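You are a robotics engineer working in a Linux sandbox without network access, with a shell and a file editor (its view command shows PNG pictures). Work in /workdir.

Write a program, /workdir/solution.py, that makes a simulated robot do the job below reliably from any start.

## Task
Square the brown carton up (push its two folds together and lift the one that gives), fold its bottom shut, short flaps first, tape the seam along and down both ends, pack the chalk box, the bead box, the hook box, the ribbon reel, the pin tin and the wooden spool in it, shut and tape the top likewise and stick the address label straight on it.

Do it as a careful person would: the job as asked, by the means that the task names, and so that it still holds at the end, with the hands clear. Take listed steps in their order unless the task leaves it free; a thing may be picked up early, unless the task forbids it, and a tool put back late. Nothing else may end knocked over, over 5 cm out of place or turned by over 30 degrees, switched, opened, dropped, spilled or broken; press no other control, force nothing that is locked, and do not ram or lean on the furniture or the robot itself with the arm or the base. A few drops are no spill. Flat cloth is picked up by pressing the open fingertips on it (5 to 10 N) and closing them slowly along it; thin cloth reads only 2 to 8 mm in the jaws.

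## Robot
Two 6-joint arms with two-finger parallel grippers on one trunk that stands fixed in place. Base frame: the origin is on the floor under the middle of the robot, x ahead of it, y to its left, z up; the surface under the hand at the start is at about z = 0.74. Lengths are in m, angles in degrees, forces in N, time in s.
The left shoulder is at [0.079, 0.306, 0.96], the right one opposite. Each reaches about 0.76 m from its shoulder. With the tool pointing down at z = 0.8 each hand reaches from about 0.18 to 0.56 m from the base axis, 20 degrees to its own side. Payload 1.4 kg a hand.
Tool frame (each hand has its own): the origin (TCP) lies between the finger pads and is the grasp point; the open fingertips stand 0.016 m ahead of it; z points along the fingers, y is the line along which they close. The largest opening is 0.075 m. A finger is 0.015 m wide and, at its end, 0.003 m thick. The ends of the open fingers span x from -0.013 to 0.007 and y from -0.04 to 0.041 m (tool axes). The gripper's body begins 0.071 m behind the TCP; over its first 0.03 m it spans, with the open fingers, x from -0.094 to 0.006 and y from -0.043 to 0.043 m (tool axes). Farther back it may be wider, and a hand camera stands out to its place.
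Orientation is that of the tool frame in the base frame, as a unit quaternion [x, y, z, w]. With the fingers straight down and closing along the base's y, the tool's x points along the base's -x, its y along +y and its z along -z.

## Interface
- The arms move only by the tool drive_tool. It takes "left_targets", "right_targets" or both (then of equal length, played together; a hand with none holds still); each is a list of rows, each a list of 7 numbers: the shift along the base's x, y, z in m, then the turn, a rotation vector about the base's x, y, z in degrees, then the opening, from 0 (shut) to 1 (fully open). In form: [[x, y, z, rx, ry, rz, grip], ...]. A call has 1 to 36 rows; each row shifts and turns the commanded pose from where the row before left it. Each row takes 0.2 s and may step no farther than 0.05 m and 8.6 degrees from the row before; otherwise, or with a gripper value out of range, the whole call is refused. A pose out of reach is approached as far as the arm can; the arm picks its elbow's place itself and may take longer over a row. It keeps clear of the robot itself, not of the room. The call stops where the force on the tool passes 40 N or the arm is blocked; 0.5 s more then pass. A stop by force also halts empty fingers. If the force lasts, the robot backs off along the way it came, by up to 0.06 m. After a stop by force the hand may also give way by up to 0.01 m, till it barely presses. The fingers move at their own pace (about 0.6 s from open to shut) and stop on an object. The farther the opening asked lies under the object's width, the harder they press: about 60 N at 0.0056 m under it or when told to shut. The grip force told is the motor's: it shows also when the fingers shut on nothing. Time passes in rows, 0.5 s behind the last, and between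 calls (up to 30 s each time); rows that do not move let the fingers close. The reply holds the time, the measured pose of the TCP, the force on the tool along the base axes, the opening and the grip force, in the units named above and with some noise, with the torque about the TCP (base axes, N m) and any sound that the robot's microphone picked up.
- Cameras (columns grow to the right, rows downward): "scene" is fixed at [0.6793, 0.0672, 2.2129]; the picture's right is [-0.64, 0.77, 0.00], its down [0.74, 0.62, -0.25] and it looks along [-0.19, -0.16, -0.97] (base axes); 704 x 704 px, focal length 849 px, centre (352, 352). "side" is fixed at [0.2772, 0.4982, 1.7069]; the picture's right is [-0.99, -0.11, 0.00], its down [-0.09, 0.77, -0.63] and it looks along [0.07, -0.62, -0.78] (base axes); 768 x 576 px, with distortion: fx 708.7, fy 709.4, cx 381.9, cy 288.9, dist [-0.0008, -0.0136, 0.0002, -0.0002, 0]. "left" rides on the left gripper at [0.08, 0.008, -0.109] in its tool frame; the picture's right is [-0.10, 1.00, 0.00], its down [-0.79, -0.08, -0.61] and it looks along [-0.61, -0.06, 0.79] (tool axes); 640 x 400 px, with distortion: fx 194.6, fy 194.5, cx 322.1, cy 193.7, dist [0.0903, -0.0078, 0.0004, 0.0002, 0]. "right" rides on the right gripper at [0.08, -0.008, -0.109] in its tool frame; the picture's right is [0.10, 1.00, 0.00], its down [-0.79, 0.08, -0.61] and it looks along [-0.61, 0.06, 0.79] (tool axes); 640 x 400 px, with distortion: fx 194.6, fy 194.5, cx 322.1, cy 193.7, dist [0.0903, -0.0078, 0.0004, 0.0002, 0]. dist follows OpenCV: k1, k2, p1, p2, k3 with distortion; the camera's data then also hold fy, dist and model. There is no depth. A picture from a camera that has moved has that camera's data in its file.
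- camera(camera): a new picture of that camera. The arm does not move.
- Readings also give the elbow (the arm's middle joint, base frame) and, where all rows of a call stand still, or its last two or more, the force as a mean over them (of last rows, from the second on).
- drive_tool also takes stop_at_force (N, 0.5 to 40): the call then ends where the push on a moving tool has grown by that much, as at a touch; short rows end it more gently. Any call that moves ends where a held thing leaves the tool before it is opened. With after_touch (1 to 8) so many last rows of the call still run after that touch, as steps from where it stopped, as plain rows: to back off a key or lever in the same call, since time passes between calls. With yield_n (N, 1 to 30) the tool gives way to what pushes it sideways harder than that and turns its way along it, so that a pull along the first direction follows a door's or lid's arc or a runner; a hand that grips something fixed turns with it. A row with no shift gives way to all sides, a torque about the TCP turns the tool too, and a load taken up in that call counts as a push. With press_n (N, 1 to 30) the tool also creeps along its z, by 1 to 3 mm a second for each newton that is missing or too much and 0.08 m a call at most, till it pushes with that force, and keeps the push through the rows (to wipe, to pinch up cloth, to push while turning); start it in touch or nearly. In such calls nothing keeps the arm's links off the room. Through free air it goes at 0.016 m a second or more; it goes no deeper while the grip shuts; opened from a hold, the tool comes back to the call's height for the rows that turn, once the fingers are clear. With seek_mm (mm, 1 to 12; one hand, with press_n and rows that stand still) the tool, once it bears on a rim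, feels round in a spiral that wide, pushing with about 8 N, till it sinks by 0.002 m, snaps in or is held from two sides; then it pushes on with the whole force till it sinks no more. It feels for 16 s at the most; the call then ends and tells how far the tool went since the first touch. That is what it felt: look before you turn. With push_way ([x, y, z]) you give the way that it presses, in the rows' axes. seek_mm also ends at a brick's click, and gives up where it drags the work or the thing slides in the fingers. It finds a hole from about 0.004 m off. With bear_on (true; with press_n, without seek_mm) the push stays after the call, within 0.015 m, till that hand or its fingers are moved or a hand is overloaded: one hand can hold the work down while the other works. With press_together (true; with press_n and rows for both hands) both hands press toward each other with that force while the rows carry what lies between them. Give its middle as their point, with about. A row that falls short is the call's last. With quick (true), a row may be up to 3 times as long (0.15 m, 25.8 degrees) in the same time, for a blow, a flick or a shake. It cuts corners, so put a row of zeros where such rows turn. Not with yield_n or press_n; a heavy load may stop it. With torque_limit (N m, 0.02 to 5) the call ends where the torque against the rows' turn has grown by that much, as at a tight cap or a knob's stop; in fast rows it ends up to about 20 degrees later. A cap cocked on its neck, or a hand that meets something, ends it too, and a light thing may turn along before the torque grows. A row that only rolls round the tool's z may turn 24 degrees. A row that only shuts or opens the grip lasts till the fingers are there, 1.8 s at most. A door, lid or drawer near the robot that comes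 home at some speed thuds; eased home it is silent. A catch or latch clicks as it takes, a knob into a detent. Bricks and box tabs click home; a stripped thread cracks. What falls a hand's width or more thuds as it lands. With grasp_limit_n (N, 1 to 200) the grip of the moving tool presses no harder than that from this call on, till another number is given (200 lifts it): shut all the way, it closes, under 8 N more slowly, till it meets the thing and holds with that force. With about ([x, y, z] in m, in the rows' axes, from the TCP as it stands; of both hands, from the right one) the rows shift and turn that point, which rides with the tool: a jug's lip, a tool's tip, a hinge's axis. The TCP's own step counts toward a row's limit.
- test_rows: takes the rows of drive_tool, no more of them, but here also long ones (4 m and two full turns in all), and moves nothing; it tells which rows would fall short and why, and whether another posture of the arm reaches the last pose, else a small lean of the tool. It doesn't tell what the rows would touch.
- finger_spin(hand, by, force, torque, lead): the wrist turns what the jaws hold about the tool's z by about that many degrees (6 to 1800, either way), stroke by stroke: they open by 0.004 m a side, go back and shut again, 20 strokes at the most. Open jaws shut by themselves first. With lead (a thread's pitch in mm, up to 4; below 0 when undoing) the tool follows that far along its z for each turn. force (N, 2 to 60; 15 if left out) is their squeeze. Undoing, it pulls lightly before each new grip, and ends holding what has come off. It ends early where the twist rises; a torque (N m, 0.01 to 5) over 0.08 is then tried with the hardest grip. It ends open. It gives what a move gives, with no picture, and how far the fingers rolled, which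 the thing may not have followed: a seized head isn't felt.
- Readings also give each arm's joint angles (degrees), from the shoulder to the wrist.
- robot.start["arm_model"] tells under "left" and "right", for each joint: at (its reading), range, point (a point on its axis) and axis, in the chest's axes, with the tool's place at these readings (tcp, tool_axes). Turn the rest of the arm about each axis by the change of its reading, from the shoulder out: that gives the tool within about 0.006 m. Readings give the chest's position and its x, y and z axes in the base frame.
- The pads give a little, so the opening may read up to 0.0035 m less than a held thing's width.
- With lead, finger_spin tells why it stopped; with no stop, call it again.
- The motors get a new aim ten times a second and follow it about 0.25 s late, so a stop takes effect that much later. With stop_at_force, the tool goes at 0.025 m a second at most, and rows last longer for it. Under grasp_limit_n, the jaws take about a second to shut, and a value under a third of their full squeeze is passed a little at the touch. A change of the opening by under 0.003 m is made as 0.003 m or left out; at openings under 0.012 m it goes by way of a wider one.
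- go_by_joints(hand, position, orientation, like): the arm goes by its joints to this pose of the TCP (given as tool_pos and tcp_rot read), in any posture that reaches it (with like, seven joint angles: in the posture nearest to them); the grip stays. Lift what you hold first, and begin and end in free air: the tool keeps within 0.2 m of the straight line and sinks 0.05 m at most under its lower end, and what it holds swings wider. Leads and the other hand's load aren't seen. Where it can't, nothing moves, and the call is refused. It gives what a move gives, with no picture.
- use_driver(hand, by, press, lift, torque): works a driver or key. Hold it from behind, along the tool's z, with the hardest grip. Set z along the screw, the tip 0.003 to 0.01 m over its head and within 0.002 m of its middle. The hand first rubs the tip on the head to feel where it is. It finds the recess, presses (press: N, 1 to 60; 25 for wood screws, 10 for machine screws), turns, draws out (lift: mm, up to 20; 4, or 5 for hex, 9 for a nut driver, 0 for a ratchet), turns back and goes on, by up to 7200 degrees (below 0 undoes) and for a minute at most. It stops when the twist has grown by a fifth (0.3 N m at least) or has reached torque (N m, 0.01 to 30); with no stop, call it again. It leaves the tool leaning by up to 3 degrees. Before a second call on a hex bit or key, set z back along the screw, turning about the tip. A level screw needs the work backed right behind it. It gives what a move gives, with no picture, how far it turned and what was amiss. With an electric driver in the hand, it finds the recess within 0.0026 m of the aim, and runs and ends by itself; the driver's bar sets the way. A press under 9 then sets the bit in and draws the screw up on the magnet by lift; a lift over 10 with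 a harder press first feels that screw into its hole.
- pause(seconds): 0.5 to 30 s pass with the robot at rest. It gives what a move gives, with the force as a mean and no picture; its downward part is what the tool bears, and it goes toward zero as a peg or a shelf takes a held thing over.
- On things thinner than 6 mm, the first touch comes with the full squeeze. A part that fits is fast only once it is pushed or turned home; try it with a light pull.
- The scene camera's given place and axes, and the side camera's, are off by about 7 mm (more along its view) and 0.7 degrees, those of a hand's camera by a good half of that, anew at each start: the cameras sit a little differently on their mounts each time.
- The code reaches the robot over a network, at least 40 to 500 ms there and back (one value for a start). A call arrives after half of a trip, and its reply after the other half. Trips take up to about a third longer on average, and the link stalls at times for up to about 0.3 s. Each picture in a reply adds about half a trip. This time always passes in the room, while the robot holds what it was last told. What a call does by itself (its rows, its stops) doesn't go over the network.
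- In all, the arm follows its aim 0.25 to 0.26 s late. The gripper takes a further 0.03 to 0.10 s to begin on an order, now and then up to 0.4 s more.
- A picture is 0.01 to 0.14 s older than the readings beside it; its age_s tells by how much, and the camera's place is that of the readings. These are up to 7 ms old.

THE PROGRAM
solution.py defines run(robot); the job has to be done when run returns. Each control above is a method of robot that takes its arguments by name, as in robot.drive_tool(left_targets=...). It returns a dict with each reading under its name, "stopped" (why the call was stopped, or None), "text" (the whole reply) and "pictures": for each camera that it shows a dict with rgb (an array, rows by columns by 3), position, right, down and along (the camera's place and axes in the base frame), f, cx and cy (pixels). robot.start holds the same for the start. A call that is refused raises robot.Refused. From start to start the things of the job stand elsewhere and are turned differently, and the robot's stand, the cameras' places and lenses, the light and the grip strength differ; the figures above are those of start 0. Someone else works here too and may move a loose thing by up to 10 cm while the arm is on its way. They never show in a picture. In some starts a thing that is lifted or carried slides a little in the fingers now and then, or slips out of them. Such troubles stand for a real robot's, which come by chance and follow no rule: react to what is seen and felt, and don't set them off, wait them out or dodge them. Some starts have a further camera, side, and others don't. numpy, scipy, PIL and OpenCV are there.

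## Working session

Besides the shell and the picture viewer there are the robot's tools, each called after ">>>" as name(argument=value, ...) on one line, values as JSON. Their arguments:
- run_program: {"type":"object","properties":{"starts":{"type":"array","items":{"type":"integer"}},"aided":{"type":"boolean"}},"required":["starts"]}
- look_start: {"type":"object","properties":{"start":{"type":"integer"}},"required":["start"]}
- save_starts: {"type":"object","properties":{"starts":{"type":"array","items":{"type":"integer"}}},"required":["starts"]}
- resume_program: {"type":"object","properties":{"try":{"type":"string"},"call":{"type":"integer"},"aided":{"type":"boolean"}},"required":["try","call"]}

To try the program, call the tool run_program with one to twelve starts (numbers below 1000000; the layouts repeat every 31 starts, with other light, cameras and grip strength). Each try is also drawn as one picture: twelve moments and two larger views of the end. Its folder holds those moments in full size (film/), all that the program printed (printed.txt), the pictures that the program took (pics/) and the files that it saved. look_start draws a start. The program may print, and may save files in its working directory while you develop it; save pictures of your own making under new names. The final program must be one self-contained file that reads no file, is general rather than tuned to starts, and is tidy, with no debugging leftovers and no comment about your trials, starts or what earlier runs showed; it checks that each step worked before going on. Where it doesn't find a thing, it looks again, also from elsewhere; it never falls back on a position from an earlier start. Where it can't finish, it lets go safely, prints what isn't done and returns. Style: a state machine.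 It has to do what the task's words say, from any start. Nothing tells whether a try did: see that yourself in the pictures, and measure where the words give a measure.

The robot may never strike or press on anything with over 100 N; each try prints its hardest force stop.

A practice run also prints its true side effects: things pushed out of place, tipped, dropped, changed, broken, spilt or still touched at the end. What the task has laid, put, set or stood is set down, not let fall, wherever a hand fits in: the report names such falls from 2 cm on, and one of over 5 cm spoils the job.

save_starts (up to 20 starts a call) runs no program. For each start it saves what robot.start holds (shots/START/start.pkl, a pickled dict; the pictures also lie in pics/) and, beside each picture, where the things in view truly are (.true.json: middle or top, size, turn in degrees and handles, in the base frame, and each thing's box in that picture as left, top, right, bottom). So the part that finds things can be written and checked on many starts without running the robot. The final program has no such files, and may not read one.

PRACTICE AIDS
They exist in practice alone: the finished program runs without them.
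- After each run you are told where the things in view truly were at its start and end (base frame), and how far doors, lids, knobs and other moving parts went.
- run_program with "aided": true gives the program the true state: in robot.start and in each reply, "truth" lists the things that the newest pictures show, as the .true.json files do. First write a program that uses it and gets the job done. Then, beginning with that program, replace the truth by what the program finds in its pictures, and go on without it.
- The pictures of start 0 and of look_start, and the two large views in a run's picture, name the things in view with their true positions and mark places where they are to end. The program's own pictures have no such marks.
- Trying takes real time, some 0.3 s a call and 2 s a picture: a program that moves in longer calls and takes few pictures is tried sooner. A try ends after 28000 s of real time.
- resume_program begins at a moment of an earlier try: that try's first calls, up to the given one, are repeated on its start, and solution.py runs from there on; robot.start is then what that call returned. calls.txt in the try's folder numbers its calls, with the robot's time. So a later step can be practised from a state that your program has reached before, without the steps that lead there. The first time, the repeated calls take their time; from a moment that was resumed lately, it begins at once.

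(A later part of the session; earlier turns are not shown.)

```bash
cd /workdir; grep -n "^def \|^class \|^[A-Z_, ]* = " src/plan.py | head -150; sed -n '/^def gun_load/,/^def working_gun/p' src/plan.py | head -150
```

```text
6:def lying_flat(middle, yaw):
11:def upright(middle, yaw, sealed, **flaps):
16:def near_foot(C):
20:def tilted(C, angle):
25:def rolled_up(C):
31:def free_room(C, room, blocks):
33:    P = C.points()
37:def pin_pose(C, R, along):
41:def fold_pose(C, R, depth, angle):
45:def plan_squaring(C, blocks):
69:def folds(C, depth, out=0.011):
75:ROLLS = (-90, -45, 0, 45, 90)
76:BITING = [(45, 30, -30), (45, 30, 0), (0, 10, -90), (15, 10, -90), (30, 25, 0), (55, 30, -15), (45, 40, -15), (30, 50, -15),
80:def clamping(points, hand, option):
86:def plan_clamp(stations, options, enough=15.0):
98:def plan_slide(C, goal, blocks):
106:def squaring_margins(C, room, blocks):
113:def squaring_place(C, room, blocks):
125:def on_far_flap(C, dip, roll, above=0.0):
127:    R = pointing(C.yaw + 90, dip, roll)
132:def raising(C, end, dip, roll, height):
148:def before_shearing(goal):
153:def set_down(leaning, roll):
157:def plan_raising(C, end, blocks):
170:SWING_HEIGHT, PIVOT, HANDLE = 0.09, (-0.058, -0.032), (0.0, 0.03)
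173:def ends(C, place, out=0.0, lift=0.0):
178:def plan_carry(C, goal, blocks):
183:def swung(C, angle):
187:def turned_over(C):
189:    T = swung(C, 90).T @ frame(WIDTH * heading(C.skew), rx(180))
193:def plan_swing(C, blocks, tried=()):
199:def bent(C, k, T, angle):
205:BEND, PRESS, DEPTH = {'L': 48, 'R': 48, 'N': 88, 'F': 88}, 128, 0.034
208:def flap_hold(C, k, hand, lean, along, s):
216:def plan_bend(C, k, angle, blocks, goal=None):
233:def pressing(C, hand, option, angle):
239:    R = pointing(azimuth(n) + SIDE[hand] * swing, dip - 10 * ramp(-angle, -PRESS, -85), SIDE[hand] * roll)
243:def plan_press(C, blocks):
257:def astride(C, k, option, opening, depth):
264:def plan_squeeze(C, k, blocks):
276:ROLLER, ROLLER_RADIUS, GUN_MIDDLE, GUN_WEIGHT = vec(0.232, -0.035, 0), 0.014, vec(0.112, 0.01, 0), 3.7
277:GUN_BALLS = np.array([[u, v, 0, r] for u, v, r in [
280:WORK_HOLD, DRAG = frame((0.04, 0, 0), pointing(0, 65, 180)), 0.08
282:RIGHTING = {'tape gun': ('tape gun', 0, [0]), 'tape gun on its roll': ('tape gun', 0.078, [28, 42]),
286:def gun_load(hold):
290:def over_gun(seen, hold, blocks):
292:    G = lying_gun(seen)
293:    T = backed(G @ frame((0.1 * max(hold[0, 0], 0), 0, 0)) @ hold, 0.1 + 0.05 * max(G[2, 1], 0))
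298:def gun_margins(seen, hold, blocks):
305:def plain_holds(kind):
313:def plan_plain_hold(lies, blocks):
318:def gun_gap(seen, blocks):
322:def gun_room(seen, room, blocks):
326:def gun_aside(seen, C, room, blocks):
335:def gun_rest(home, room, blocks):
349:def landing(spot, hold, edge=0.0, short=0.0):
351:    T = lying_gun(spot) @ hold
357:def plan_righting(seen, goal, room, blocks):
390:def plan_drag(tops, gain, blocks):
404:def plan_gun_drag(seen, goal, room, blocks):
405:    G = lying_gun(seen)
417:def working_gun(C, along, up, slope):
424:PALM_SIDE = vec(-0.044, 0.043, -0.075)
427:def paddle_pose(C, option):
432:def steady_pose(C, option):
437:def plan_holder(C, blocks, pose, options, gun_places):
443:        T = shifted(pose(C, option), 0.02 * UP)
451:def plan_paddle(C, blocks):
455:def plan_steady(C, blocks):
462:FLOOR = TABLE + 0.008
465:SLOTS = {'chalk box': (0.057, 0.033, 0), 'bead box': (-0.003, 0.031, 0), 'hook box': (-0.063, 0.032, 0),
467:TIPPING = 77
470:def column(slot):
475:def girth(kind, yaw=0):
480:def gape(kind, yaw):
486:def on_item(kind, place, yaw, lean, offset=0.0, tilt=0.0, middle=0.0):
497:def in_slot(C, name, slot, flip, lean, offset, tilt):
504:def plan_slot(C, name, slot):
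510:        T = in_slot(C, name, *option)
524:def past_flaps(C, T, shape):
527:    P = (apply(T, balls[:, :3]) - C.middle) @ C.T[:3, :2]
533:def slot_blocks(name, slot):
537:def headroom(along):
542:def free_slots(name, contents):
569:def grip_margins(hand, T, opening, blocks):
573:def over_item(T):
577:def plan_grip(hand, seen, quarter, slant, blocks):
588:def taking(seen, take):
592:def plan_take(seen, blocks):
611:def plan_tipping(seen, blocks):
617:def tipped_flat(name, take):
623:def plan_put(kind, take, wanted, room, blocks):
638:def plan_packing(C, name, contents, blocks):
645:def packing_margins(C, blocks):
655:def on_feeder(seen):
659:def label_place(C):
663:def label_hold(swing, dip, side):
667:def between_pads(L, hold):
672:def over_label(T):
676:def plan_label(seen, C, blocks):
688:def dab(L, R, spot, up=0.0, force=0.0):
693:def plan_dab(C, left, blocks):
705:def places(x, y, yaws):
712:def best_spot(spots, margins, enough):
719:def best_place(spots, sealed, margins, room, blocks, enough=11.0):
721:        C = upright(*spot, sealed)
729:def short_flap_margins(C, blocks):
738:def swinging_margins(C, blocks, start, end):
739:    C = C.but(**SHUT)
746:def taping_margins(C, blocks):
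754:def sealing_margins(C, blocks):
760:FOLDING_SPOTS = places(0.42, -0.17, (-78, -86, -70))
761:SEALING_SPOTS = places(0.475, -0.22, (-52, -57, -47, -62, -42))
762:SWINGING_SPOTS = places(0.5, -0.2, (-76, -84, -68))
763:PACKING_SPOTS = places(0.44, -0.21, (-76, -71, -81, -66))
764:WORK_ZONE = standing((0.56, -0.25), 12, (0.52, 0.4, 0.05))
def gun_load(hold):
    return np.column_stack([apply(inv(hold), GUN_BALLS[:, :3]), GUN_BALLS[:, 3]])


def over_gun(seen, hold, blocks):
    """A pose above a lying gun, if possible one from which the hand's camera sees all of it, and its margin."""
    G = lying_gun(seen)
    T = backed(G @ frame((0.1 * max(hold[0, 0], 0), 0, 0)) @ hold, 0.1 + 0.05 * max(G[2, 1], 0))
    margin = comfort({'right': T}, 0.05, blocks)
    return (margin, T) if margin > 1.5 else (1.5, backed(G @ hold, 0.055))


def gun_margins(seen, hold, blocks):
    for back in (0, 0.055):
        yield comfort({'right': backed(lying_gun(seen) @ hold, back)}, 0.05, blocks)
    yield over_gun(seen, hold, blocks)[0]


@functools.cache
def plain_holds(kind):
    """The holds from above on the handle of a gun that lies in a given way."""
    holds = [frame((u, 0, 0), rx(-GUN_RESTS[kind][0]) @ pointing(0, dip, flip))
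             for u in (0.05, 0.035, 0.015) for flip, dip in variants((0, 180), (70, 60, 85, 100, 47, 115, 127))]
    balls = hand_balls(0.04)
    return [hold for hold in holds if (distances(apply(hold, balls[:, :3]), gun_blocks(np.eye(4))[1:]) - balls[:, 3]).min() > 0.002]


def plan_plain_hold(lies, blocks):
    """The hold with which the gun can be taken from one place to another."""
    return best(plain_holds(lies[-1].kind), lambda hold: (margin for seen in lies for margin in gun_margins(seen, hold, blocks)), 8)


def gun_gap(seen, blocks):
    return 1000 * (distances(apply(lying_gun(seen), GUN_BALLS[:, :3]), blocks) - GUN_BALLS[:, 3]).min()


def gun_room(seen, room, blocks):
    return min(gun_gap(seen, blocks) - 10, 1000 * room.inland(apply(lying_gun(seen), GUN_BALLS[3:, :3])) - 20)


def gun_aside(seen, C, room, blocks):
    """Where the gun can be put so that it leaves more room beside the flat carton."""
    def margins(spot):
        yield min(gun_room(spot, room, blocks), gun_gap(spot, C.blocks()) / 7)
        yield plan_plain_hold([seen, spot], blocks)[0]

    return best((gun_at(*spot) for spot in places(*seen.place[:2], seen.yaw + vec(0, -10, -20, 10))), margins, 10)


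def gun_rest(home, room, blocks):
    """Where the gun can lie so that it can be taken for work: near its home or else left of the carton."""
    def margins(spot):
        rest = gun_at(*spot)
        yield gun_room(rest, room, blocks)
        yield from gun_margins(rest, WORK_HOLD, blocks)
        yield plan_plain_hold([rest, home], room.blocks('tape gun'))[0] + 2

    margin, spot = best_spot(places(home.place[0] - 0.02, home.place[1] + 0.02, (30, 38, 46, 54, 62, 70)), margins, 10)
    if margin < 6:
        margin, spot = best([spot] + places(0.42, 0.02, (-30, -38, -22, -46, -54)), margins)
    return margin, gun_at(*spot)


def landing(spot, hold, edge=0.0, short=0.0):
    """The hand that sets the gun on an edge, short of resting at a spot by an angle, and the hand once it has come to rest."""
    T = lying_gun(spot) @ hold
    foot = vec(*spot.place[:2], TABLE) + edge * heading(spot.yaw + 90)
    leaning = about(foot, turn(heading(spot.yaw), -math.copysign(short, edge))) @ T
    return leaning, frame(T[:3, 3] + 0.00015 * short * UP, leaning[:3, :3])


def plan_righting(seen, goal, room, blocks):
    """A step on the way to the goal for a gun that cannot be taken straight there: a hold, a spot and how it lands."""
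    takes = {side: [(min(gun_margins(seen, hold, blocks)), hold) for hold in plain_holds(side)] for side in GUN_RESTS}
    margin, side = best(takes, lambda side: [max(take[0] for take in takes[side])], 1)
    if margin < 0:
        return margin, None
    kind, edge, shorts = RIGHTING[side]
    options = [(*take, short) for short in shorts for take in takes[side] if take[0] > 0]

    def plan_landing(spot):
        def margins(option):
            taking_margin, hold, short = option
            leaning, resting = landing(spot, hold, edge, short)
            yield taking_margin + 5
            for T in (resting, backed(resting, 0.06), shifted(leaning, 0.05 * UP)):
                yield comfort({'right': T}, 0.045, blocks)

        return best(options, margins, 8)

    def spot_margins(spot):
        yield min(gun_room(s, room, blocks) for s in (spot, gun_at(spot.place + 0.4 * edge * heading(spot.yaw + 90), spot.yaw, kind)))
        yield max(plan_plain_hold([spot] + [goal] * (kind == goal.kind), blocks)[0], 2)
        yield plan_landing(spot)[0]

    yaws = sorted(range(-165, 181, 15), key=lambda yaw: abs(wrap(yaw - seen.yaw, 360)))
    grid = sorted(itertools.product(np.arange(0.28, 0.66, 0.035), np.arange(-0.65, 0.2, 0.035)), key=lambda p: math.dist(p, seen.place[:2]))
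    margin, spot = best((gun_at(p, yaw, kind) for p in grid for yaw in yaws), spot_margins, 6)
    if margin < 0:
        return margin, None
    _, hold, short = plan_landing(spot)[1]
    return margin, (hold, spot, edge, short)


def plan_drag(tops, gain, blocks):
    """How a hand presses on one of the tops of a thing that cannot be taken, and the way that it draws it.

    The gain tells how much better off the thing is after a shift."""
    way = max((DRAG * heading(az) for az in range(0, 360, 15)), key=gain)

    def margins(option):
        for d in (0 * way, 0.035 * UP, way):
            yield comfort({option[0]: shifted(option[1], d)}, 0, blocks)

    return best([(hand, tipped(p, pointing(azimuth(p - arm_base(hand)) + swing, dip, roll)), way) for hand in HANDS[::-1] for p in tops
                 for dip, swing, roll in variants((55, 42, 70, 30, 20), (0, -25, 25, -50, 50), (0, 90, -90))], margins, 5)


def plan_gun_drag(seen, goal, room, blocks):
    G = lying_gun(seen)
    rises = np.abs([G[2, 1], G[2, 2], math.hypot(*G[2, :2])]) / (0.011, 0.016, 0.052)
    hub = apply(G, (0.128, 0.026, 0)) + UP / max(0.58 * rises[1], rises[2])
    tops = [apply(G, (u, 0, 0)) + UP / max(*rises[:2], 30) for u in (0.04, -0.04)]
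    tops = [hub, hub + 0.036 * (abs(G[2, 2]) > 0.97) * heading(azimuth(arm_base('right') - hub)), *tops]

    def gain(way):
        return 2 * min(gun_room(gun_at(seen.place + way, seen.yaw, seen.kind), room, blocks), 25) - 1000 * math.dist(seen.place + way, goal.place + (0.08, 0.08, 0))

    return plan_drag(tops, gain, blocks)


def working_gun(C, along, up, slope):
```

```bash
cd /workdir; cat src/job.py; cat src/x_drop.py
```

```text
from job5 import *


# ---------------------------------------------------------------- the state machine

TRIES = 7


class Job(Labeller):
    """Each state does one step, checks it and returns the next state. After trouble it is entered anew."""

    def __init__(self, robot):
        super().__init__(robot)
        self.troubles = (Trouble, robot.Refused)
        self.gun_home = self.way_in = None
        self.guesses, self.seams = [], 0
        self.labelled = False

    def survey(self):
        self.carton, self.room = None, Room()
        self.park()
        scene = self.eyes.look('scene')
        flat = self.find('flat carton', [scene])
        scene.spread = vec(0, 0, 0.015, 0, 0, 0) + 1e-6
        fit = Fit(lying_flat(flat.place, flat.yaw), loose(0.012, 3), [scene])
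        self.carton, self.eyes.scene_move = fit.shape, fit.moves[0] @ self.eyes.scene_move
        self.eyes.place(scene)
        for name in ('rod block', 'sheet'):
            self.note(name, [scene])
            self.room.anchor()
        views = self.true_up(scene)
        for name in ('rod block', 'tape gun', 'sheet', 'label', *ITEMS):
            self.note(name, views[:1])
            self.room.anchor()
        self.gun_home = self.room.seen['tape gun']
        return self.clear_bench

    def clear_bench(self):
        """Puts aside the items that lie where the carton will be worked on, or behind that place."""
        C = upright(*PACKING_SPOTS[0], True)
        for name in ITEMS:
            seen, blocks = self.room.seen[name], self.around(name)
            if distances(seen.place[None], [WORK_ZONE])[0] < 0:
                margin, take = plan_take(seen, blocks)
                blocks += C.blocks() + [WORK_ZONE]
                further, put = plan_put(seen.kind, take, plan_packing(C, name, {}, blocks)[1], self.room, blocks)
                if min(margin, further) > 0:
                    self.lift_item(name, take)
                    self.put_item(*put)
        return self.make_room

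    def make_room(self):
        self.park()
        self.review()
        C, blocks = self.locate(loose(0.01, 3, 3), ()), self.room.blocks()
        margin = min(squaring_margins(C, self.room, blocks))
        if margin < 6:
            better, goal = squaring_place(C, self.room, blocks)
            TRACE('slide', margin, better, goal.middle - C.middle, goal.yaw - C.yaw)
            gun = self.room.seen['tape gun']
            if min(better, plan_slide(C, goal, blocks)[0]) < 6 and gun_gap(gun, C.blocks()) < 50:
                further, aside = gun_aside(gun, C, self.room, self.around('tape gun'))
                if further > 8:
                    self.move_gun(aside)
                    return self.make_room
            if better > margin + 3:
                self.slide_flat(goal)
                self.locate(loose(0.01, 4))
        return self.square

    def square(self):
        self.guesses = [self.carton.but(skew=a) for a in (2, 25, 50, 78)]
        self.open_up()
        if self.locate(loose(0.006, 2, 8, 3, 3)).skew < 55:
            raise Trouble('the carton has folded up again')
        return self.stand

    def spot(self, spots, margins, what, sealed=False):
        goal = required(best_place(spots, sealed or self.carton.sealed, margins, self.room, self.room.blocks()), what)
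        TRACE('goal', goal.middle, goal.yaw)
        return goal

    def stand(self):
        """Brings the carton, open end up and squared, to a place where it can be worked on."""
        C = self.carton
        self.review()
        spots, margins = (PACKING_SPOTS, packing_margins) if C.sealed else (FOLDING_SPOTS, short_flap_margins)
        lying, askew = C.w[2] < 0.5, not C.sealed and abs(C.skew - 90) > 5.5 and min(C.flaps[k] for k in 'LR') < 14
        if not (lying or askew or min(margins(C, self.room.blocks())) < 1):
            return self.fetch if C.sealed else self.fold_short

        def all_margins(goal, blocks):
            yield plan_raising(C, before_shearing(goal), blocks)[0] + 5
            yield from margins(goal, blocks)

        if self.packed:
            self.bend('F', -1, self.spot(spots, margins, 'shift the carton'))
        else:
            self.guesses = [C, self.spot(spots, all_margins, 'stand the carton up')]
            self.raise_up(self.guesses[1])
        self.locate(loose(0.008, 3, 4, 3, 4))
        return self.stand

    def fold_short(self):
        for k in 'NF':
            if self.carton.flaps[k] > 3.5 and min(self.carton.flaps[s] for s in 'LR') < 12:
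                self.bend(k, -10)
                self.locate(loose(0.008, 3, 3, 2, 5))
        for k in 'RL':
            if self.carton.flaps[k] < 14:
                self.bend(k, BEND[k])
                if self.locate(loose(0.008, 3, 3, 8, 2)).flaps[k] < 14:
                    raise Trouble('a short flap has not bent')
        if min(self.carton.flaps[k] for k in 'LR') < 58:
            self.press_short_flaps()
            self.locate(loose(0.008, 3, 3, 8, 2))
        return self.crease_short

    def crease_short(self):
        for k in 'RLRLRL':
            if self.carton.flaps[k] < 86:
                self.squeeze(k)
                if min(self.carton.flaps[s] for s in 'LR') >= 86:
                    self.locate(loose(0.008, 3, 2, 6, 2))
        if min(self.carton.flaps[k] for k in 'LR') < 85:
            raise Trouble('the short flaps do not stay down')
        return self.fold_long

    def fold_long(self):
        self.review()
        goal = self.spot(SEALING_SPOTS, sealing_margins, 'tape the seam')
        for k in 'NF':
            if self.carton.flaps[k] < 28:
                self.bend(k, BEND[k], goal)
                if self.locate(loose(0.01, 4, 1.5, 3, 8)).flaps[k] < 28:
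                    raise Trouble('a long flap has not bent')
        return self.take_gun

    def take_gun(self):
        """Takes the gun for work, after placing the carton and the gun for that if need be."""
        seen = self.room.seen['tape gun']
        if min(taping_margins(self.carton, self.room.blocks('tape gun'))) < 1:
            self.carry(self.spot(SEALING_SPOTS, taping_margins, 'tape the seam'))
            self.locate(loose(0.008, 3, 1, 2, 4))
        elif min(gun_margins(seen, WORK_HOLD, self.around('tape gun'))) < 1:
            self.move_gun(required(gun_rest(self.gun_home, self.room, self.around('tape gun')), 'turn the tape gun round'))
        else:
            self.lift_gun(WORK_HOLD)
            return self.tape
        return self.take_gun

    def tape(self):
        self.guesses = [self.carton, self.carton.but(**SHUT)]
        self.tape_seam()
        return self.check_tape

    def check_tape(self):
        self.guesses = [self.carton.but(**SHUT), self.carton.but(N=43, F=43)]
        self.rest_gun()
        if min(self.locate(loose(0.008, 3, 1, 0, 6), HANDS, (), self.guesses).flaps.values()) < 80:
            return self.take_gun
        self.seams += 1
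        near_home = gap(self.room.seen['tape gun'].T, self.gun_home.T)[0] < 0.2
        return self.turn_round if near_home and self.seams < 2 else self.return_gun

    def rest_gun(self):
        if self.hold is not None:
            margin, rest = gun_rest(self.gun_home, self.room, self.around())
            self.lay_gun(rest if min(margin, *gun_margins(rest, self.hold, self.around())) > 1 else self.gun_place)

    def turn_round(self):
        self.review()
        end = self.spot(PACKING_SPOTS, packing_margins, 'pack the carton', True)
        self.carry(self.spot(SWINGING_SPOTS, lambda C, blocks: swinging_margins(C, blocks, self.carton, end), 'turn the carton over'))
        self.locate(loose(0.008, 3, 1))
        return self.lay_on_side

    def lay_on_side(self):
        self.guesses = [self.carton, turned_over(self.carton)]
        self.swing_over()
        if not self.locate(loose(0.015, 4, 1.5, 1, 2), HANDS, (), self.guesses).sealed:
            raise Trouble('the carton has not swung over')
        return self.stand

    def fetch(self):
        """Takes the next item as it has to go into the carton, or first puts it where it can be taken so."""
        waiting = [name for name in ITEMS if name not in self.packed]
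        if not waiting:
            self.locate(loose(0.008, 3, 1, 2, 2))
            return self.fold_short
        relays = []
        for name in waiting:
            seen, blocks = self.room.seen[name], self.around(name)
            flat = alike(seen.kind, name)
            if flat:
                self.way_in, wanted = plan_packing(self.carton, name, self.packed | {'bumps': self.bumps}, blocks)
            else:
                wanted = functools.partial(plan_tipping, blocks=blocks)
            margin, take = wanted(seen)
            if margin > 4:
                if flat:
                    self.lift_item(name, take)
                    return self.stow
                further, put = plan_put(name, tipped_flat(name, take), None, self.room, blocks)
            else:
                margin, take = plan_take(seen, blocks)
                further, put = plan_put(seen.kind, take, wanted, self.room, blocks)
            relays.append((min(margin + 3, further), (name, take, put)))
            if relays[-1][0] > 2.5:
                break
        name, take, put = required(max(relays, key=lambda r: r[0]), 'take an item')
        self.lift_item(name, take)
        self.put_item(*put)
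        return self.fetch

    def stow(self):
        if self.held:
            self.set_inside(self.way_in)
        return self.fetch

    def return_gun(self):
        self.park()
        self.note('tape gun')
        d, a = gap(*[lying_gun(seen) @ frame(GUN_MIDDLE) for seen in (self.room.seen['tape gun'], self.gun_home)])
        if d < 0.02 and a < 12:
            return self.turn_round if self.seams < 2 else self.stick_label
        self.move_gun(self.gun_home)
        return self.return_gun

    def stick_label(self):
        if not self.labelled:
            if self.label is None:
                self.peel()
            self.lay_label()
        return self.smooth_label

    def smooth_label(self):
        self.locate(loose(0.006, 2))
        askew = self.dab_label()
        self.park()
        print('Done.' if abs(askew) < 5 else 'Not done: the label is %.0f degrees askew.' % abs(askew))

    def free_hands(self):
        """Lets go of the carton, notes what has left the fingers, takes both hands into the open and empties them."""
        arms = self.arms
        if self.labelled:
            self.label, arms.load['left'], arms.opening['left'] = None, NO_LOAD, max(arms.opening['left'], 0.012)
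        for hand in HANDS:
            pinching = not len(arms.load[hand]) and arms.width(hand) > arms.opening[hand] + 0.0008
            arms.play({hand: [arms.pose(hand)] * 4}, {hand: min(OPEN, arms.width(hand) + 0.025)} if pinching else None)
        if self.hold is not None and arms.width('right') < 0.012:
            self.lose('tape gun', 'right')
        if self.held and not self.still_held():
            self.lose(self.held[0], self.held[2][0])
        for hand in HANDS:
            arms.withdraw(hand, self.around())
        if self.held:
            self.put_back()
        self.rest_gun()
        self.park([h for h in HANDS if not len(arms.load[h])])

    def lose(self, name, hand):
        """Notes that a thing has left a hand. Till it is seen again, it is taken to lie under it."""
        self.hold = self.held = None
        self.arms.weight[hand], self.arms.load[hand] = (0.0, TIP), NO_LOAD
        self.room.seen[name] = Sighting(name, vec(*self.arms.tip(hand)[:2], TABLE + STENCILS[name].height), self.gun_home.yaw, 0.0)
        self.fallen.add(name)

    def regroup(self, state):
        """Finds out how things stand after trouble, and returns the state to go on with."""
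        self.free_hands()
        if state == self.survey:
            return state
        guesses = [C for C in dict.fromkeys((self.carton, *self.guesses)) if max(abs(C.w[2]), abs(C.f[2])) > 0.9999]
        C = self.locate(loose(0.012, 4, 1.5 if self.seams else 8, 8, 8), [h for h in HANDS if not len(self.arms.load[h])], (), guesses)
        for name in [name for name, seen in self.room.seen.items() if not seen.score]:
            (self.seek if name in ITEMS else self.note)(name)
        self.review()
        if C.w[2] < 0.5 and state != self.clear_bench:
            return self.stand if C.skew > 55 else self.make_room
        if state in (self.fold_short, self.crease_short, self.fetch) and max(C.flaps[k] for k in 'NF') < 10:
            return self.stand
        return self.take_gun if state == self.tape else state

    def give_up(self):
        for step in (self.free_hands, self.park):
            try:
                step()
            except self.troubles as trouble:
                print('While letting go:', trouble)
        steps = [('shutting and taping the bottom', self.seams > 0), *[('packing the ' + name, name in self.packed) for name in ITEMS],
                 ('shutting and taping the top', self.seams > 1), ('sticking the label on', self.labelled), ('tidying up', False)]
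        print('Not done:', ', '.join(step for step, done in steps if not done) + '.')

    def run(self, state):
        """Goes from state to state. Gives up where one is entered too often without the job getting on."""
        entries, upset = collections.Counter(), False
        while state:
            stage = (state.__name__, self.seams, len(self.packed))
            entries[stage] += 1
            if entries[stage] > TRIES * (1 + (state == self.fetch)):
                return self.give_up()
            try:
                if upset:
                    state, upset = self.regroup(state), False
                CHECKPOINT(self, state)
                self.guesses = [self.carton]
                state = state()
            except self.troubles as trouble:
                print('Trouble in %s: %s' % (state.__name__, trouble))
                BLAME()
                upset = True


def run(robot):
    job = Job(robot)
    job.run(job.survey)
from job import *
import builtins
def f(self):
    rng=np.random.default_rng(SEED); n=[0]
    def tape_seam():
        n[0]+=1; arms=self.arms
        if n[0]>N: raise ValueError('enough')
        T=working_gun(self.carton,0.155,-0.055,88)@self.hold; run=arms.run; got=[]
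        arms.run=lambda paths:got.append(paths['right']); arms.travel('right',T,self.around(),step=0.025); del arms.run
        k=int(len(got[0])*rng.uniform(0.35,1)); arms.run({'right':got[0][:k]}); arms.play({'right':got[0][k-1:k+1]},{'right':0.045}); arms.play({'right':[arms.cmd['right']]*5},{'right':0})
        raise Trouble('dropped at %d/%d'%(k,len(got[0])))
    Job.tape_seam=lambda s:tape_seam()
    mg=Job.move_gun
    def move(s,goal): g=s.room.seen['tape gun']; print('Done move',g.kind[8:],g.place[:2].round(3),round(g.yaw),round(g.score,2)); return mg(s,goal)
    Job.move_gun=move
    import job; job.TRIES=40
    gu=Job.regroup; c=[0,0]
    def regroup(s,st):
        c[0]=c[0]+1 if c[1]==n[0] else 0; c[1]=n[0]
        if c[0]>1: raise ValueError('stuck')
        return gu(s,st)
    Job.regroup=regroup
    return self.tape
SEED,N=1,6
```

```bash
cd /workdir; cat src/find.py; sed -n 274,286p src/plan.py
```

```text
from calib import *


# ---------------------------------------------------------------- finding things by their tops

GREY, WHITE, PRINTED, DARK = (-0.08, 0, 0), (0.3, 0, 0), (0.2, 0, 0), (-0.8, -0.05, 0)
BLUE, PURPLE, ORANGE, GREEN = (-0.2, -0.77, 0), (-0.32, -0.11, -0.45), (-0.2, 0.95, 0.13), (-0.3, -0.35, 0.28)
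RED, WOOD, BROWN = (-0.45, 0.8, -0.5), (-0.1, 0.46, 0.04), (-0.37, 0.59, 0.06)
YELLOW, RIBBON, STEEL = (-0.2, 1.0, 0.3), (-0.55, -0.7, 0.55), (-0.2, 0.05, 0)


def tone(colours):
    return np.tanh(np.asarray(colours, np.float32) * np.float32((1.3, 1.2, 2.0)))


class Stencil:
    """What the top of a thing looks like.

    A part is its middle, its radius or half sizes and its colour; later parts cover earlier ones.
    The ground is expected in a border round them. The look repeats after the period, in degrees.
    A top with a slope rises along its x."""

    def __init__(self, height, period, border, *parts, slope=0):
        self.height, self.period, self.border, self.parts, self.slope = height, period, border, parts, slope
        self.radius = max(np.linalg.norm(np.abs(p) + h) if np.ndim(h) else np.linalg.norm(p) + h for p, h, _ in parts)

    def outside(self, xy):
        """For each part, how far outside of it the points lie."""
        return [(np.abs(xy - p) - h).max(axis=-1) if np.ndim(h) else np.linalg.norm(xy - p, axis=-1) - h
                for p, h, _ in self.parts]

    def coat(self, xy, cell, tones):
        """The tones at points of the top, laid over others."""
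        for d, (_, _, colour) in zip(self.outside(xy), self.parts):
            tones = tones + (tone(colour) - tones) * ramp(-d, -cell, cell)[..., None]
        return tones

    def paint(self, xy, cell, eye, ground):
        """Tones and weights at points of the level plane as seen from the eye. The thing's sides have no weight."""
        eye, points = eye @ ry(-self.slope), xy @ ry(-self.slope)[:2]
        xy = (eye + (points - eye) * eye[2] / (eye[2] - points[..., 2:]))[..., :2]
        foot = eye[:2] * self.height / max(eye[2], 0.05)
        d = np.min(self.outside(xy), axis=0)
        sides = np.min([self.outside(xy - s * foot) for s in (0.25, 0.5, 0.75, 1)], axis=(0, 1))
        weights = np.maximum(ramp(-d, -cell, 0), 0.5 * ramp(self.border - d, 0, cell) * ramp(sides, -cell, 0))
        return self.coat(xy, cell, tone(ground)), weights


class Solid:
    """A box or, if it has a rim, a round thing, with the looks of its faces."""

    def __init__(self, size, top, bottom, front, body, rim=None):
        self.half, self.top, self.bottom, self.front, self.body, self.rim = vec(*size) / 2, top, bottom, front, body, rim

    def extent(self, R):
        """How far it reaches from its middle along each axis when it is turned by R."""
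        return np.hypot(*R.T[:2]) * self.half[0] + np.abs(R[:, 2]) * self.half[2] if self.rim else np.abs(R) @ self.half

    def cast(self, eye, d, up, cell):
        """How far along each of the rays d from the eye it is met, and its tone there."""
        h = self.half
        near, far = (-np.sign(d) * h - eye) / d, (np.sign(d) * h - eye) / d
        if self.rim:
            a, b = (d[:, :2] ** 2).sum(axis=1), d[:, :2] @ eye[:2]
            root = np.sqrt(np.maximum(b * b - a * (eye[:2] @ eye[:2] - h[0] ** 2), 0))
            near[:, :2], far[:, :2] = ((-b - root) / a)[:, None], ((-b + root) / a)[:, None]
        depth, face, plain, end = near.max(axis=1), near.argmax(axis=1)[:, None], tone(self.body), self.top if eye[2] > 0 else self.bottom
        P = eye + d * depth[:, None]
        if self.rim:
            tones, normal = np.where(np.abs(P[:, 2:]) > h[2] - 0.003, tone(self.rim), plain), P * (1, 1, 0) / h[0]
        else:
            tones, normal = np.where((face == 1) & (eye[1] < 0), self.front.coat(P[:, ::2], cell, plain), plain), np.sign(P) * (face == (0, 1, 2))
        tones, normal = np.where(face == 2, end.coat(P[:, :2], cell, plain), tones), np.where(face == 2, np.sign(eye[2]) * UP, normal)
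        tones[:, 0] -= 0.35 * (1 - normal @ up) * (1 + tones[:, 0])
        return np.where(depth < far.min(axis=1), depth, math.inf), tones


class Figure:
    """What a thing on the table looks like from all sides. Its parts are solids, each with its frame."""

    def __init__(self, period, *parts):
        self.period, self.border, self.parts = period, 0.022, parts
        middles, halves = np.array([T[:3, 3] for T, _ in parts]), np.array([solid.extent(T[:3, :3]) for T, solid in parts])
        spans = np.abs(middles) + halves
        self.size, self.radius = tuple(np.round(2 * spans.max(axis=0), 4)), np.linalg.norm(spans[:, :2], axis=1).max()
        self.height = (halves - middles)[:, 2].max()

    def paint(self, xy, cell, eye, ground):
        d = np.dstack([xy, 0 * xy[..., 0]]) - eye + 1e-9
        depths, tones, lengths = np.full(d.shape[:2], math.inf), 0 * d + tone(ground), np.linalg.norm(d, axis=2)
        for T, solid in self.parts:
            R, way = T[:3, :3], T[:3, 3] - eye
            near = d @ way > lengths * math.sqrt(max(way @ way - solid.half @ solid.half, 0))
            depth, tone_there = solid.cast(-way @ R, d[near] @ R, R[2], cell)
            tones[near], depths[near] = np.where((depth < depths[near])[:, None], tone_there, tones[near]), np.minimum(depth, depths[near])
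        away = cell * cv2.distanceTransform(np.isinf(depths).astype(np.uint8), cv2.DIST_L2, 3)
        return cv2.GaussianBlur(tones, (0, 0), 0.7), np.where(away == 0, 1, 0.5 * (away < 0.01))


def box_looks(size, colour, *label):
    def face(a, b, *colours):
        return Stencil(size[2], 180, 0.01, ((0, 0), vec(a, b) / 2, colour), *[((0, 0), vec(0.43 * a, 0.275 * b), c) for c in colours])

    return Solid(size, face(*size[:2], *label), face(*size[:2]), face(*size[::2], *label), colour)


def round_looks(size, top, bottom, body, rim):
    ends = [Stencil(size[2], 0, 0.01, *[((0, 0), *ring) for ring in [(size[0] / 2, rim), *rings]]) for rings in (top, bottom)]
    return Solid(size, *ends, None, body, rim)


ITEMS = {'chalk box': (0.056, 0.044, 0.024), 'bead box': (0.05, 0.036, 0.034), 'hook box': (0.058, 0.038, 0.02),
         'ribbon reel': (0.052, 0.052, 0.028), 'pin tin': (0.046, 0.046, 0.026), 'wooden spool': (0.036, 0.036, 0.041)}
BOXES = {'chalk box': BLUE, 'bead box': PURPLE, 'hook box': ORANGE}
ROUNDS = {'ribbon reel': ([(0.0145, GREEN), (0.0045, DARK)], [], RIBBON, WHITE), 'pin tin': ([(0.0195, RED)], [], PRINTED, WHITE),
          'wooden spool': ([(0.004, DARK)], [(0.004, DARK)], YELLOW, WOOD)}
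LOOKS = {name: box_looks(size, BOXES[name], PRINTED) if name in BOXES else round_looks(size, *ROUNDS[name]) for name, size in ITEMS.items()}

# The tape gun's x runs along its handle and its z along the roll's axle. Its parts: handle, roll, roller, tape and side plate.
GUN_PARTS = [(frame((0.007, 0, 0)), box_looks((0.13, 0.0215, 0.032), RED)),
             (frame((0.128, 0.026, 0)), round_looks((0.104, 0.104, 0.05), [(0.036, RED)], [(0.036, RED)], ORANGE, ORANGE)),
             (frame((0.232, -0.035, 0)), round_looks((0.028, 0.028, 0.052), [], [], ORANGE, DARK)),
             (frame((0.197, 0, 0), rz(-62)), box_looks((0.09, 0.002, 0.048), ORANGE)),
             (frame((0.108, 0.011, -0.028)), box_looks((0.104, 0.066, 0.002), STEEL)),
             (frame((0.185, -0.005, -0.028), rz(-27)), box_looks((0.1, 0.036, 0.002), STEEL))]
# Its roll and pitch in each of the ways in which it can rest on the table, and in which it can lean on something.
GUN_RESTS = {'tape gun': (0, 0), 'tape gun on its roll': (-90, 21), 'tape gun on its roller': (90, 8), 'tape gun upside down': (-180, 0)}
LEANING = {'leaning gun %d %d' % lie: lie for lie in itertools.product(range(-180, 180, 15), range(-72, 73, 8))}
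GUN_LIES = {kind: frame(R=ry(-pitch) @ rx(roll)) for kind, (roll, pitch) in (GUN_RESTS | LEANING).items()}

LIES = {' upright': np.eye(3), ' upside down': rx(180), ' on its side': rx(90), ' on its other side': rx(-90), ' on its end': ry(90)}
FALLEN = {name + lie: Figure(360 * (name in BOXES or i > 1), (frame(R=R), LOOKS[name]))
          for name in ITEMS for i, (lie, R) in enumerate(LIES.items()) if name in BOXES or i < 3}
FALLEN |= {kind: Figure(360, *[(lie @ T, solid) for T, solid in GUN_PARTS]) for kind, lie in GUN_LIES.items()}
SIZES = ITEMS | {kind: figure.size for kind, figure in FALLEN.items()}
STENCILS = {
    **FALLEN, **{name: LOOKS[name].top for name in ITEMS},
    'label': Stencil(0.075, 360, 0.008, ((0, 0.029), (0.058, 0.054), DARK), ((0, 0), (0.038, 0.057), WHITE),
                     ((0, -0.034), (0.026, 0.01), GREY)),
    'stuck label': Stencil(0, 360, 0.012, ((0, 0), (0.057, 0.038), WHITE), ((-0.033, 0), (0.013, 0.028), GREY)),
    'rod block': Stencil(0.028, 180, 0.02, ((0, 0), (0.115, 0.025), BROWN)),
    'sheet': Stencil(0.003, 360, 0.02, ((0.05, 0), (0.05, 0.205), PRINTED), ((0.052, 0.1), (0.026, 0.038), BROWN),
                     ((0.047, -0.1), (0.036, 0.05), BROWN), ((0.03, -0.1), (0.018, 0.027), PRINTED), slope=58),
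    'flat carton': Stencil(0.008, 180, 0.025, ((0, 0), (0.185, 0.125), BROWN))}


def alike(kind, other_kind):
    """Whether a thing takes up the same room when it lies in either way."""
    return np.allclose(SIZES.get(kind, 0), SIZES.get(other_kind, 0), atol=0.003)


class Sighting:
    """Where the top of a thing was seen, how it is turned and how well it matched (up to 1). Its kind names the stencil."""

    def __init__(self, kind, place, yaw, score=1.0):
        self.kind, self.place, self.yaw, self.score = kind, place, yaw, score
        self.T = frame(place, rz(yaw))


def grain(tones, cell):
    """The way that edges run in a picture, as unit vectors of their doubled angle, or nothing where there are none."""
    smooth = cv2.GaussianBlur(tones, (0, 0), 0.001 / cell)
    x, y = (cv2.Sobel(smooth, -1, i, 1 - i, scale=0.001 / 8 / cell) for i in (0, 1))
    return np.dstack([(x * x - y * y).sum(axis=2), (2 * x * y).sum(axis=2)]) / ((x * x + y * y).sum(axis=2, keepdims=True) + 0.02 ** 2)


def match(view, kind, centre, reach, yaws, cell, ground, vacant=None):
    """The best match of a stencil in the level plane through the centre, within a reach along x and y.

    If given, vacant tells at which points the thing can be."""
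    stencil = STENCILS[kind]
    m = math.ceil((stencil.radius + stencil.border) / cell)
    nx, ny = (np.ceil(np.broadcast_to(reach, 2) / cell).astype(int) + m)
    xy = cell * np.stack(np.mgrid[-nx:nx + 1, -ny:ny + 1], axis=-1)
    P = centre + np.dstack([xy, 0 * xy[..., 0]])
    coarse = P[1::3, 1::3].reshape(-1, 3)
    shown, free = (cv2.resize(mask.reshape(P[1::3, 1::3, 0].shape).astype(np.float32), P.shape[1::-1])
                   for mask in (view.shows(coarse), vacant(coarse, view.T[:3, 3]) if vacant else np.ones(len(coarse))))
    seen = tone(view.read(cv2.merge([view.light, view.warm, view.green]), view.pixels(P))) * shown[..., None]
    planes, ignored = [*cv2.split(seen), (seen * seen).sum(axis=2)], np.float32((0.97, 0.75, 0.75))
    best, places, free = Sighting(kind, centre, 0.0, -1.0), P[m:-m, m:-m], free[m:-m, m:-m]
    edges = kind in FALLEN and grain(seen, cell) * cv2.erode(shown, None, iterations=2)[..., None]
    for yaw in yaws:
        R = rz(yaw)
        tones, weights = stencil.paint(xy[nx - m:nx + m + 1, ny - m:ny + m + 1] @ R[:2, :2], cell, (view.T[:3, 3] - centre) @ R, ground)
        tones, weights = tones.astype(np.float32), (weights / weights.sum()).astype(np.float32)
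        pattern = (tones - ignored * (tones * weights[..., None]).sum(axis=(0, 1))) * weights[..., None]
        sums = np.dstack([cv2.matchTemplate(plane, weights, cv2.TM_CCORR) for plane in planes])
        own, power = (pattern * tones).sum(), np.maximum(sums[..., 3] - sums[..., :3] ** 2 @ ignored, 0)
        score = cv2.matchTemplate(seen, pattern, cv2.TM_CCORR) / np.sqrt(own * (power + 0.1 * own))
        if kind in FALLEN:
            lines = grain(tones, cell)
            score = 0.5 * score + 0.6 * cv2.matchTemplate(edges, lines, cv2.TM_CCORR) / (lines * lines).sum()
        score *= free
        i, j = np.unravel_index(score.argmax(), score.shape)
        if score[i, j] > best.score:
            best = Sighting(kind, places[i, j], float(yaw), float(score[i, j]))
    return best


def vacancy(taken, screens=None):
    """A test for points that lie outside of the taken blocks; with screens, an eye must also look down on them freely."""
    def vacant(P, eye):
        far = np.linalg.norm(P - eye, axis=1)
        rays = (P - eye) / far[:, None]
        in_sight = not screens or (rays[:, 2] < -0.6) & (first_hits(eye, rays, screens)[0] > far)
        return (distances(P, taken) > 0) & in_sight

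    return vacant


def search(view, kind, centre, reach, yaw=0.0, swing=180.0, vacant=None, floor=TABLE):
    """Looks for a thing that stands on the table or on a floor of card, first coarsely and then finely."""
    stencil, ground = STENCILS[kind], GREY if floor == TABLE else BROWN
    centre, swing = vec(centre[0], centre[1], floor + stencil.height), min(swing, stencil.period / 2)
    cell = float(np.clip(stencil.radius / 16, 0.003 if kind in FALLEN else 0.002, 0.005))
    step = min(15.0, math.degrees(4 * cell / stencil.radius))
    rough = match(view, kind, centre, reach, yaw + np.arange(-swing, swing + 0.1, step), cell, ground, vacant)
    turns = np.linspace(-0.7 * step, 0.7 * step, 11) if stencil.period else [0.0]
    return match(view, kind, rough.place, 3 * cell, rough.yaw + np.array(turns), cell / 2.5, ground)


def search_leaning(view, centre, reach):
    """Looks for a tape gun that leans on something: among a few ways to lean first, then among the neighbours of the best."""
    def near(seen):
        lie = vec(*LEANING[seen.kind])
        for kind in [k for k in LEANING if np.abs(wrap(LEANING[k] - lie, 360)).max() < 16]:
            yield match(view, kind, vec(*seen.place[:2], TABLE + FALLEN[kind].height), 0.05, seen.yaw + np.arange(-15, 16, 3), 0.004, GREY)

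    def climb(seen, score=-1.0):
        top = max(near(seen), key=lambda s: s.score)
        return climb(top, top.score) if top.score > score else seen

    red = cv2.dilate(((view.warm > 0.45) & (view.green < -0.25)).astype(np.float32), None, iterations=12)
    rough = [match(view, kind, vec(*centre[:2], TABLE + FALLEN[kind].height), reach, range(0, 360, 10), 0.008, GREY,
                   lambda P, eye: view.read(red, view.pixels(P[None]))[0])
             for kind, (roll, pitch) in LEANING.items() if roll % 45 == 0 and pitch % 24 == 0]
    return max(map(climb, sorted(rough, key=lambda s: -s.score)[:3]), key=lambda s: s.score)


LABEL_HALF, LABEL_HELD = vec(0.057, 0.038), -0.042
LABEL_RIM = np.array([(x, s * 0.038, 0, s) for x in np.linspace(-0.03, 0.05, 9) for s in (1, -1)]
                     + [(0.057, y, 1, 0) for y in np.linspace(-0.033, 0.033, 14)])


def drooping(xy, poses):
    """Points of a label that is held by one end, for rows of its shift along and across, its turn and its droop."""
    along, across, turned, droop = poses.T[:, :, None]
    free = xy[:, 0] - LABEL_HELD
    share = np.minimum(free[:, None] * (np.arange(6) + 0.5) / 6 / (LABEL_HALF[0] - LABEL_HELD), 1)
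    slope = np.radians(droop[..., None]) * (1 - (1 - share) ** 3)
    x, z, c, s = free * np.cos(slope).mean(axis=-1), -free * np.sin(slope).mean(axis=-1), np.cos(np.radians(turned)), np.sin(np.radians(turned))
    return np.stack([LABEL_HELD + along + c * x - s * xy[:, 1], across + s * x + c * xy[:, 1], z], axis=-1)


def search_hanging(view, L):
    """How well the rim of a label shows that leaves the fingers in the frame L, and how it has shifted and turned in them."""
    pale = np.tanh(1.5 * (view.light - view.warm) + 0.3).astype(np.float32)
    shown, pose = view.shows(apply(L, drooping(LABEL_RIM, vec(0, 0, 0, 35)[None])[0])), vec(0, 0, 0, 35)
    for size, count, band in ((1.0, 4, 0.005), (0.5, 2, 0.0035), (0.2, 2, 0.0025)):
        poses = pose + size * vec(0.004, 0.004, 5, 8) * np.array(list(itertools.product(range(-count, count + 1), repeat=4)))
        inner, outer = (view.read(pale, view.pixels(apply(L, drooping(LABEL_RIM[:, :2] + d * LABEL_RIM[:, 2:], poses)))) for d in (-band, band))
        scores = (np.tanh(1.5 * (inner - outer)) * shown).mean(axis=1)
        pose = poses[scores.argmax()]
    return scores.max(), shifted(about(vec(LABEL_HELD, 0, 0), rz(pose[2])), vec(*pose[:2], 0))
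# ---------------------------------------------------------------- poses for the work with the tape gun

ROLLER, ROLLER_RADIUS, GUN_MIDDLE, GUN_WEIGHT = vec(0.232, -0.035, 0), 0.014, vec(0.112, 0.01, 0), 3.7
GUN_BALLS = np.array([[u, v, 0, r] for u, v, r in [
    (-0.04, 0, 0.022), (-0.015, 0, 0.022), (0.01, 0, 0.022), (0.06, 0.005, 0.028), (0.1, 0.025, 0.035),
    (0.127, 0.05, 0.035), (0.127, 0, 0.035), (0.152, 0.025, 0.035), (0.19, -0.015, 0.03), (0.228, -0.03, 0.03)]])
WORK_HOLD, DRAG = frame((0.04, 0, 0), pointing(0, 65, 180)), 0.08
# How the gun is put down from each lie: its next lie, how far to its left the edge is that it lands on, and how much it may still lean.
RIGHTING = {'tape gun': ('tape gun', 0, [0]), 'tape gun on its roll': ('tape gun', 0.078, [28, 42]),
            'tape gun on its roller': ('tape gun', -0.049, [28, 42]), 'tape gun upside down': ('tape gun on its roll', 0.025, [8, 15])}


def gun_load(hold):
```

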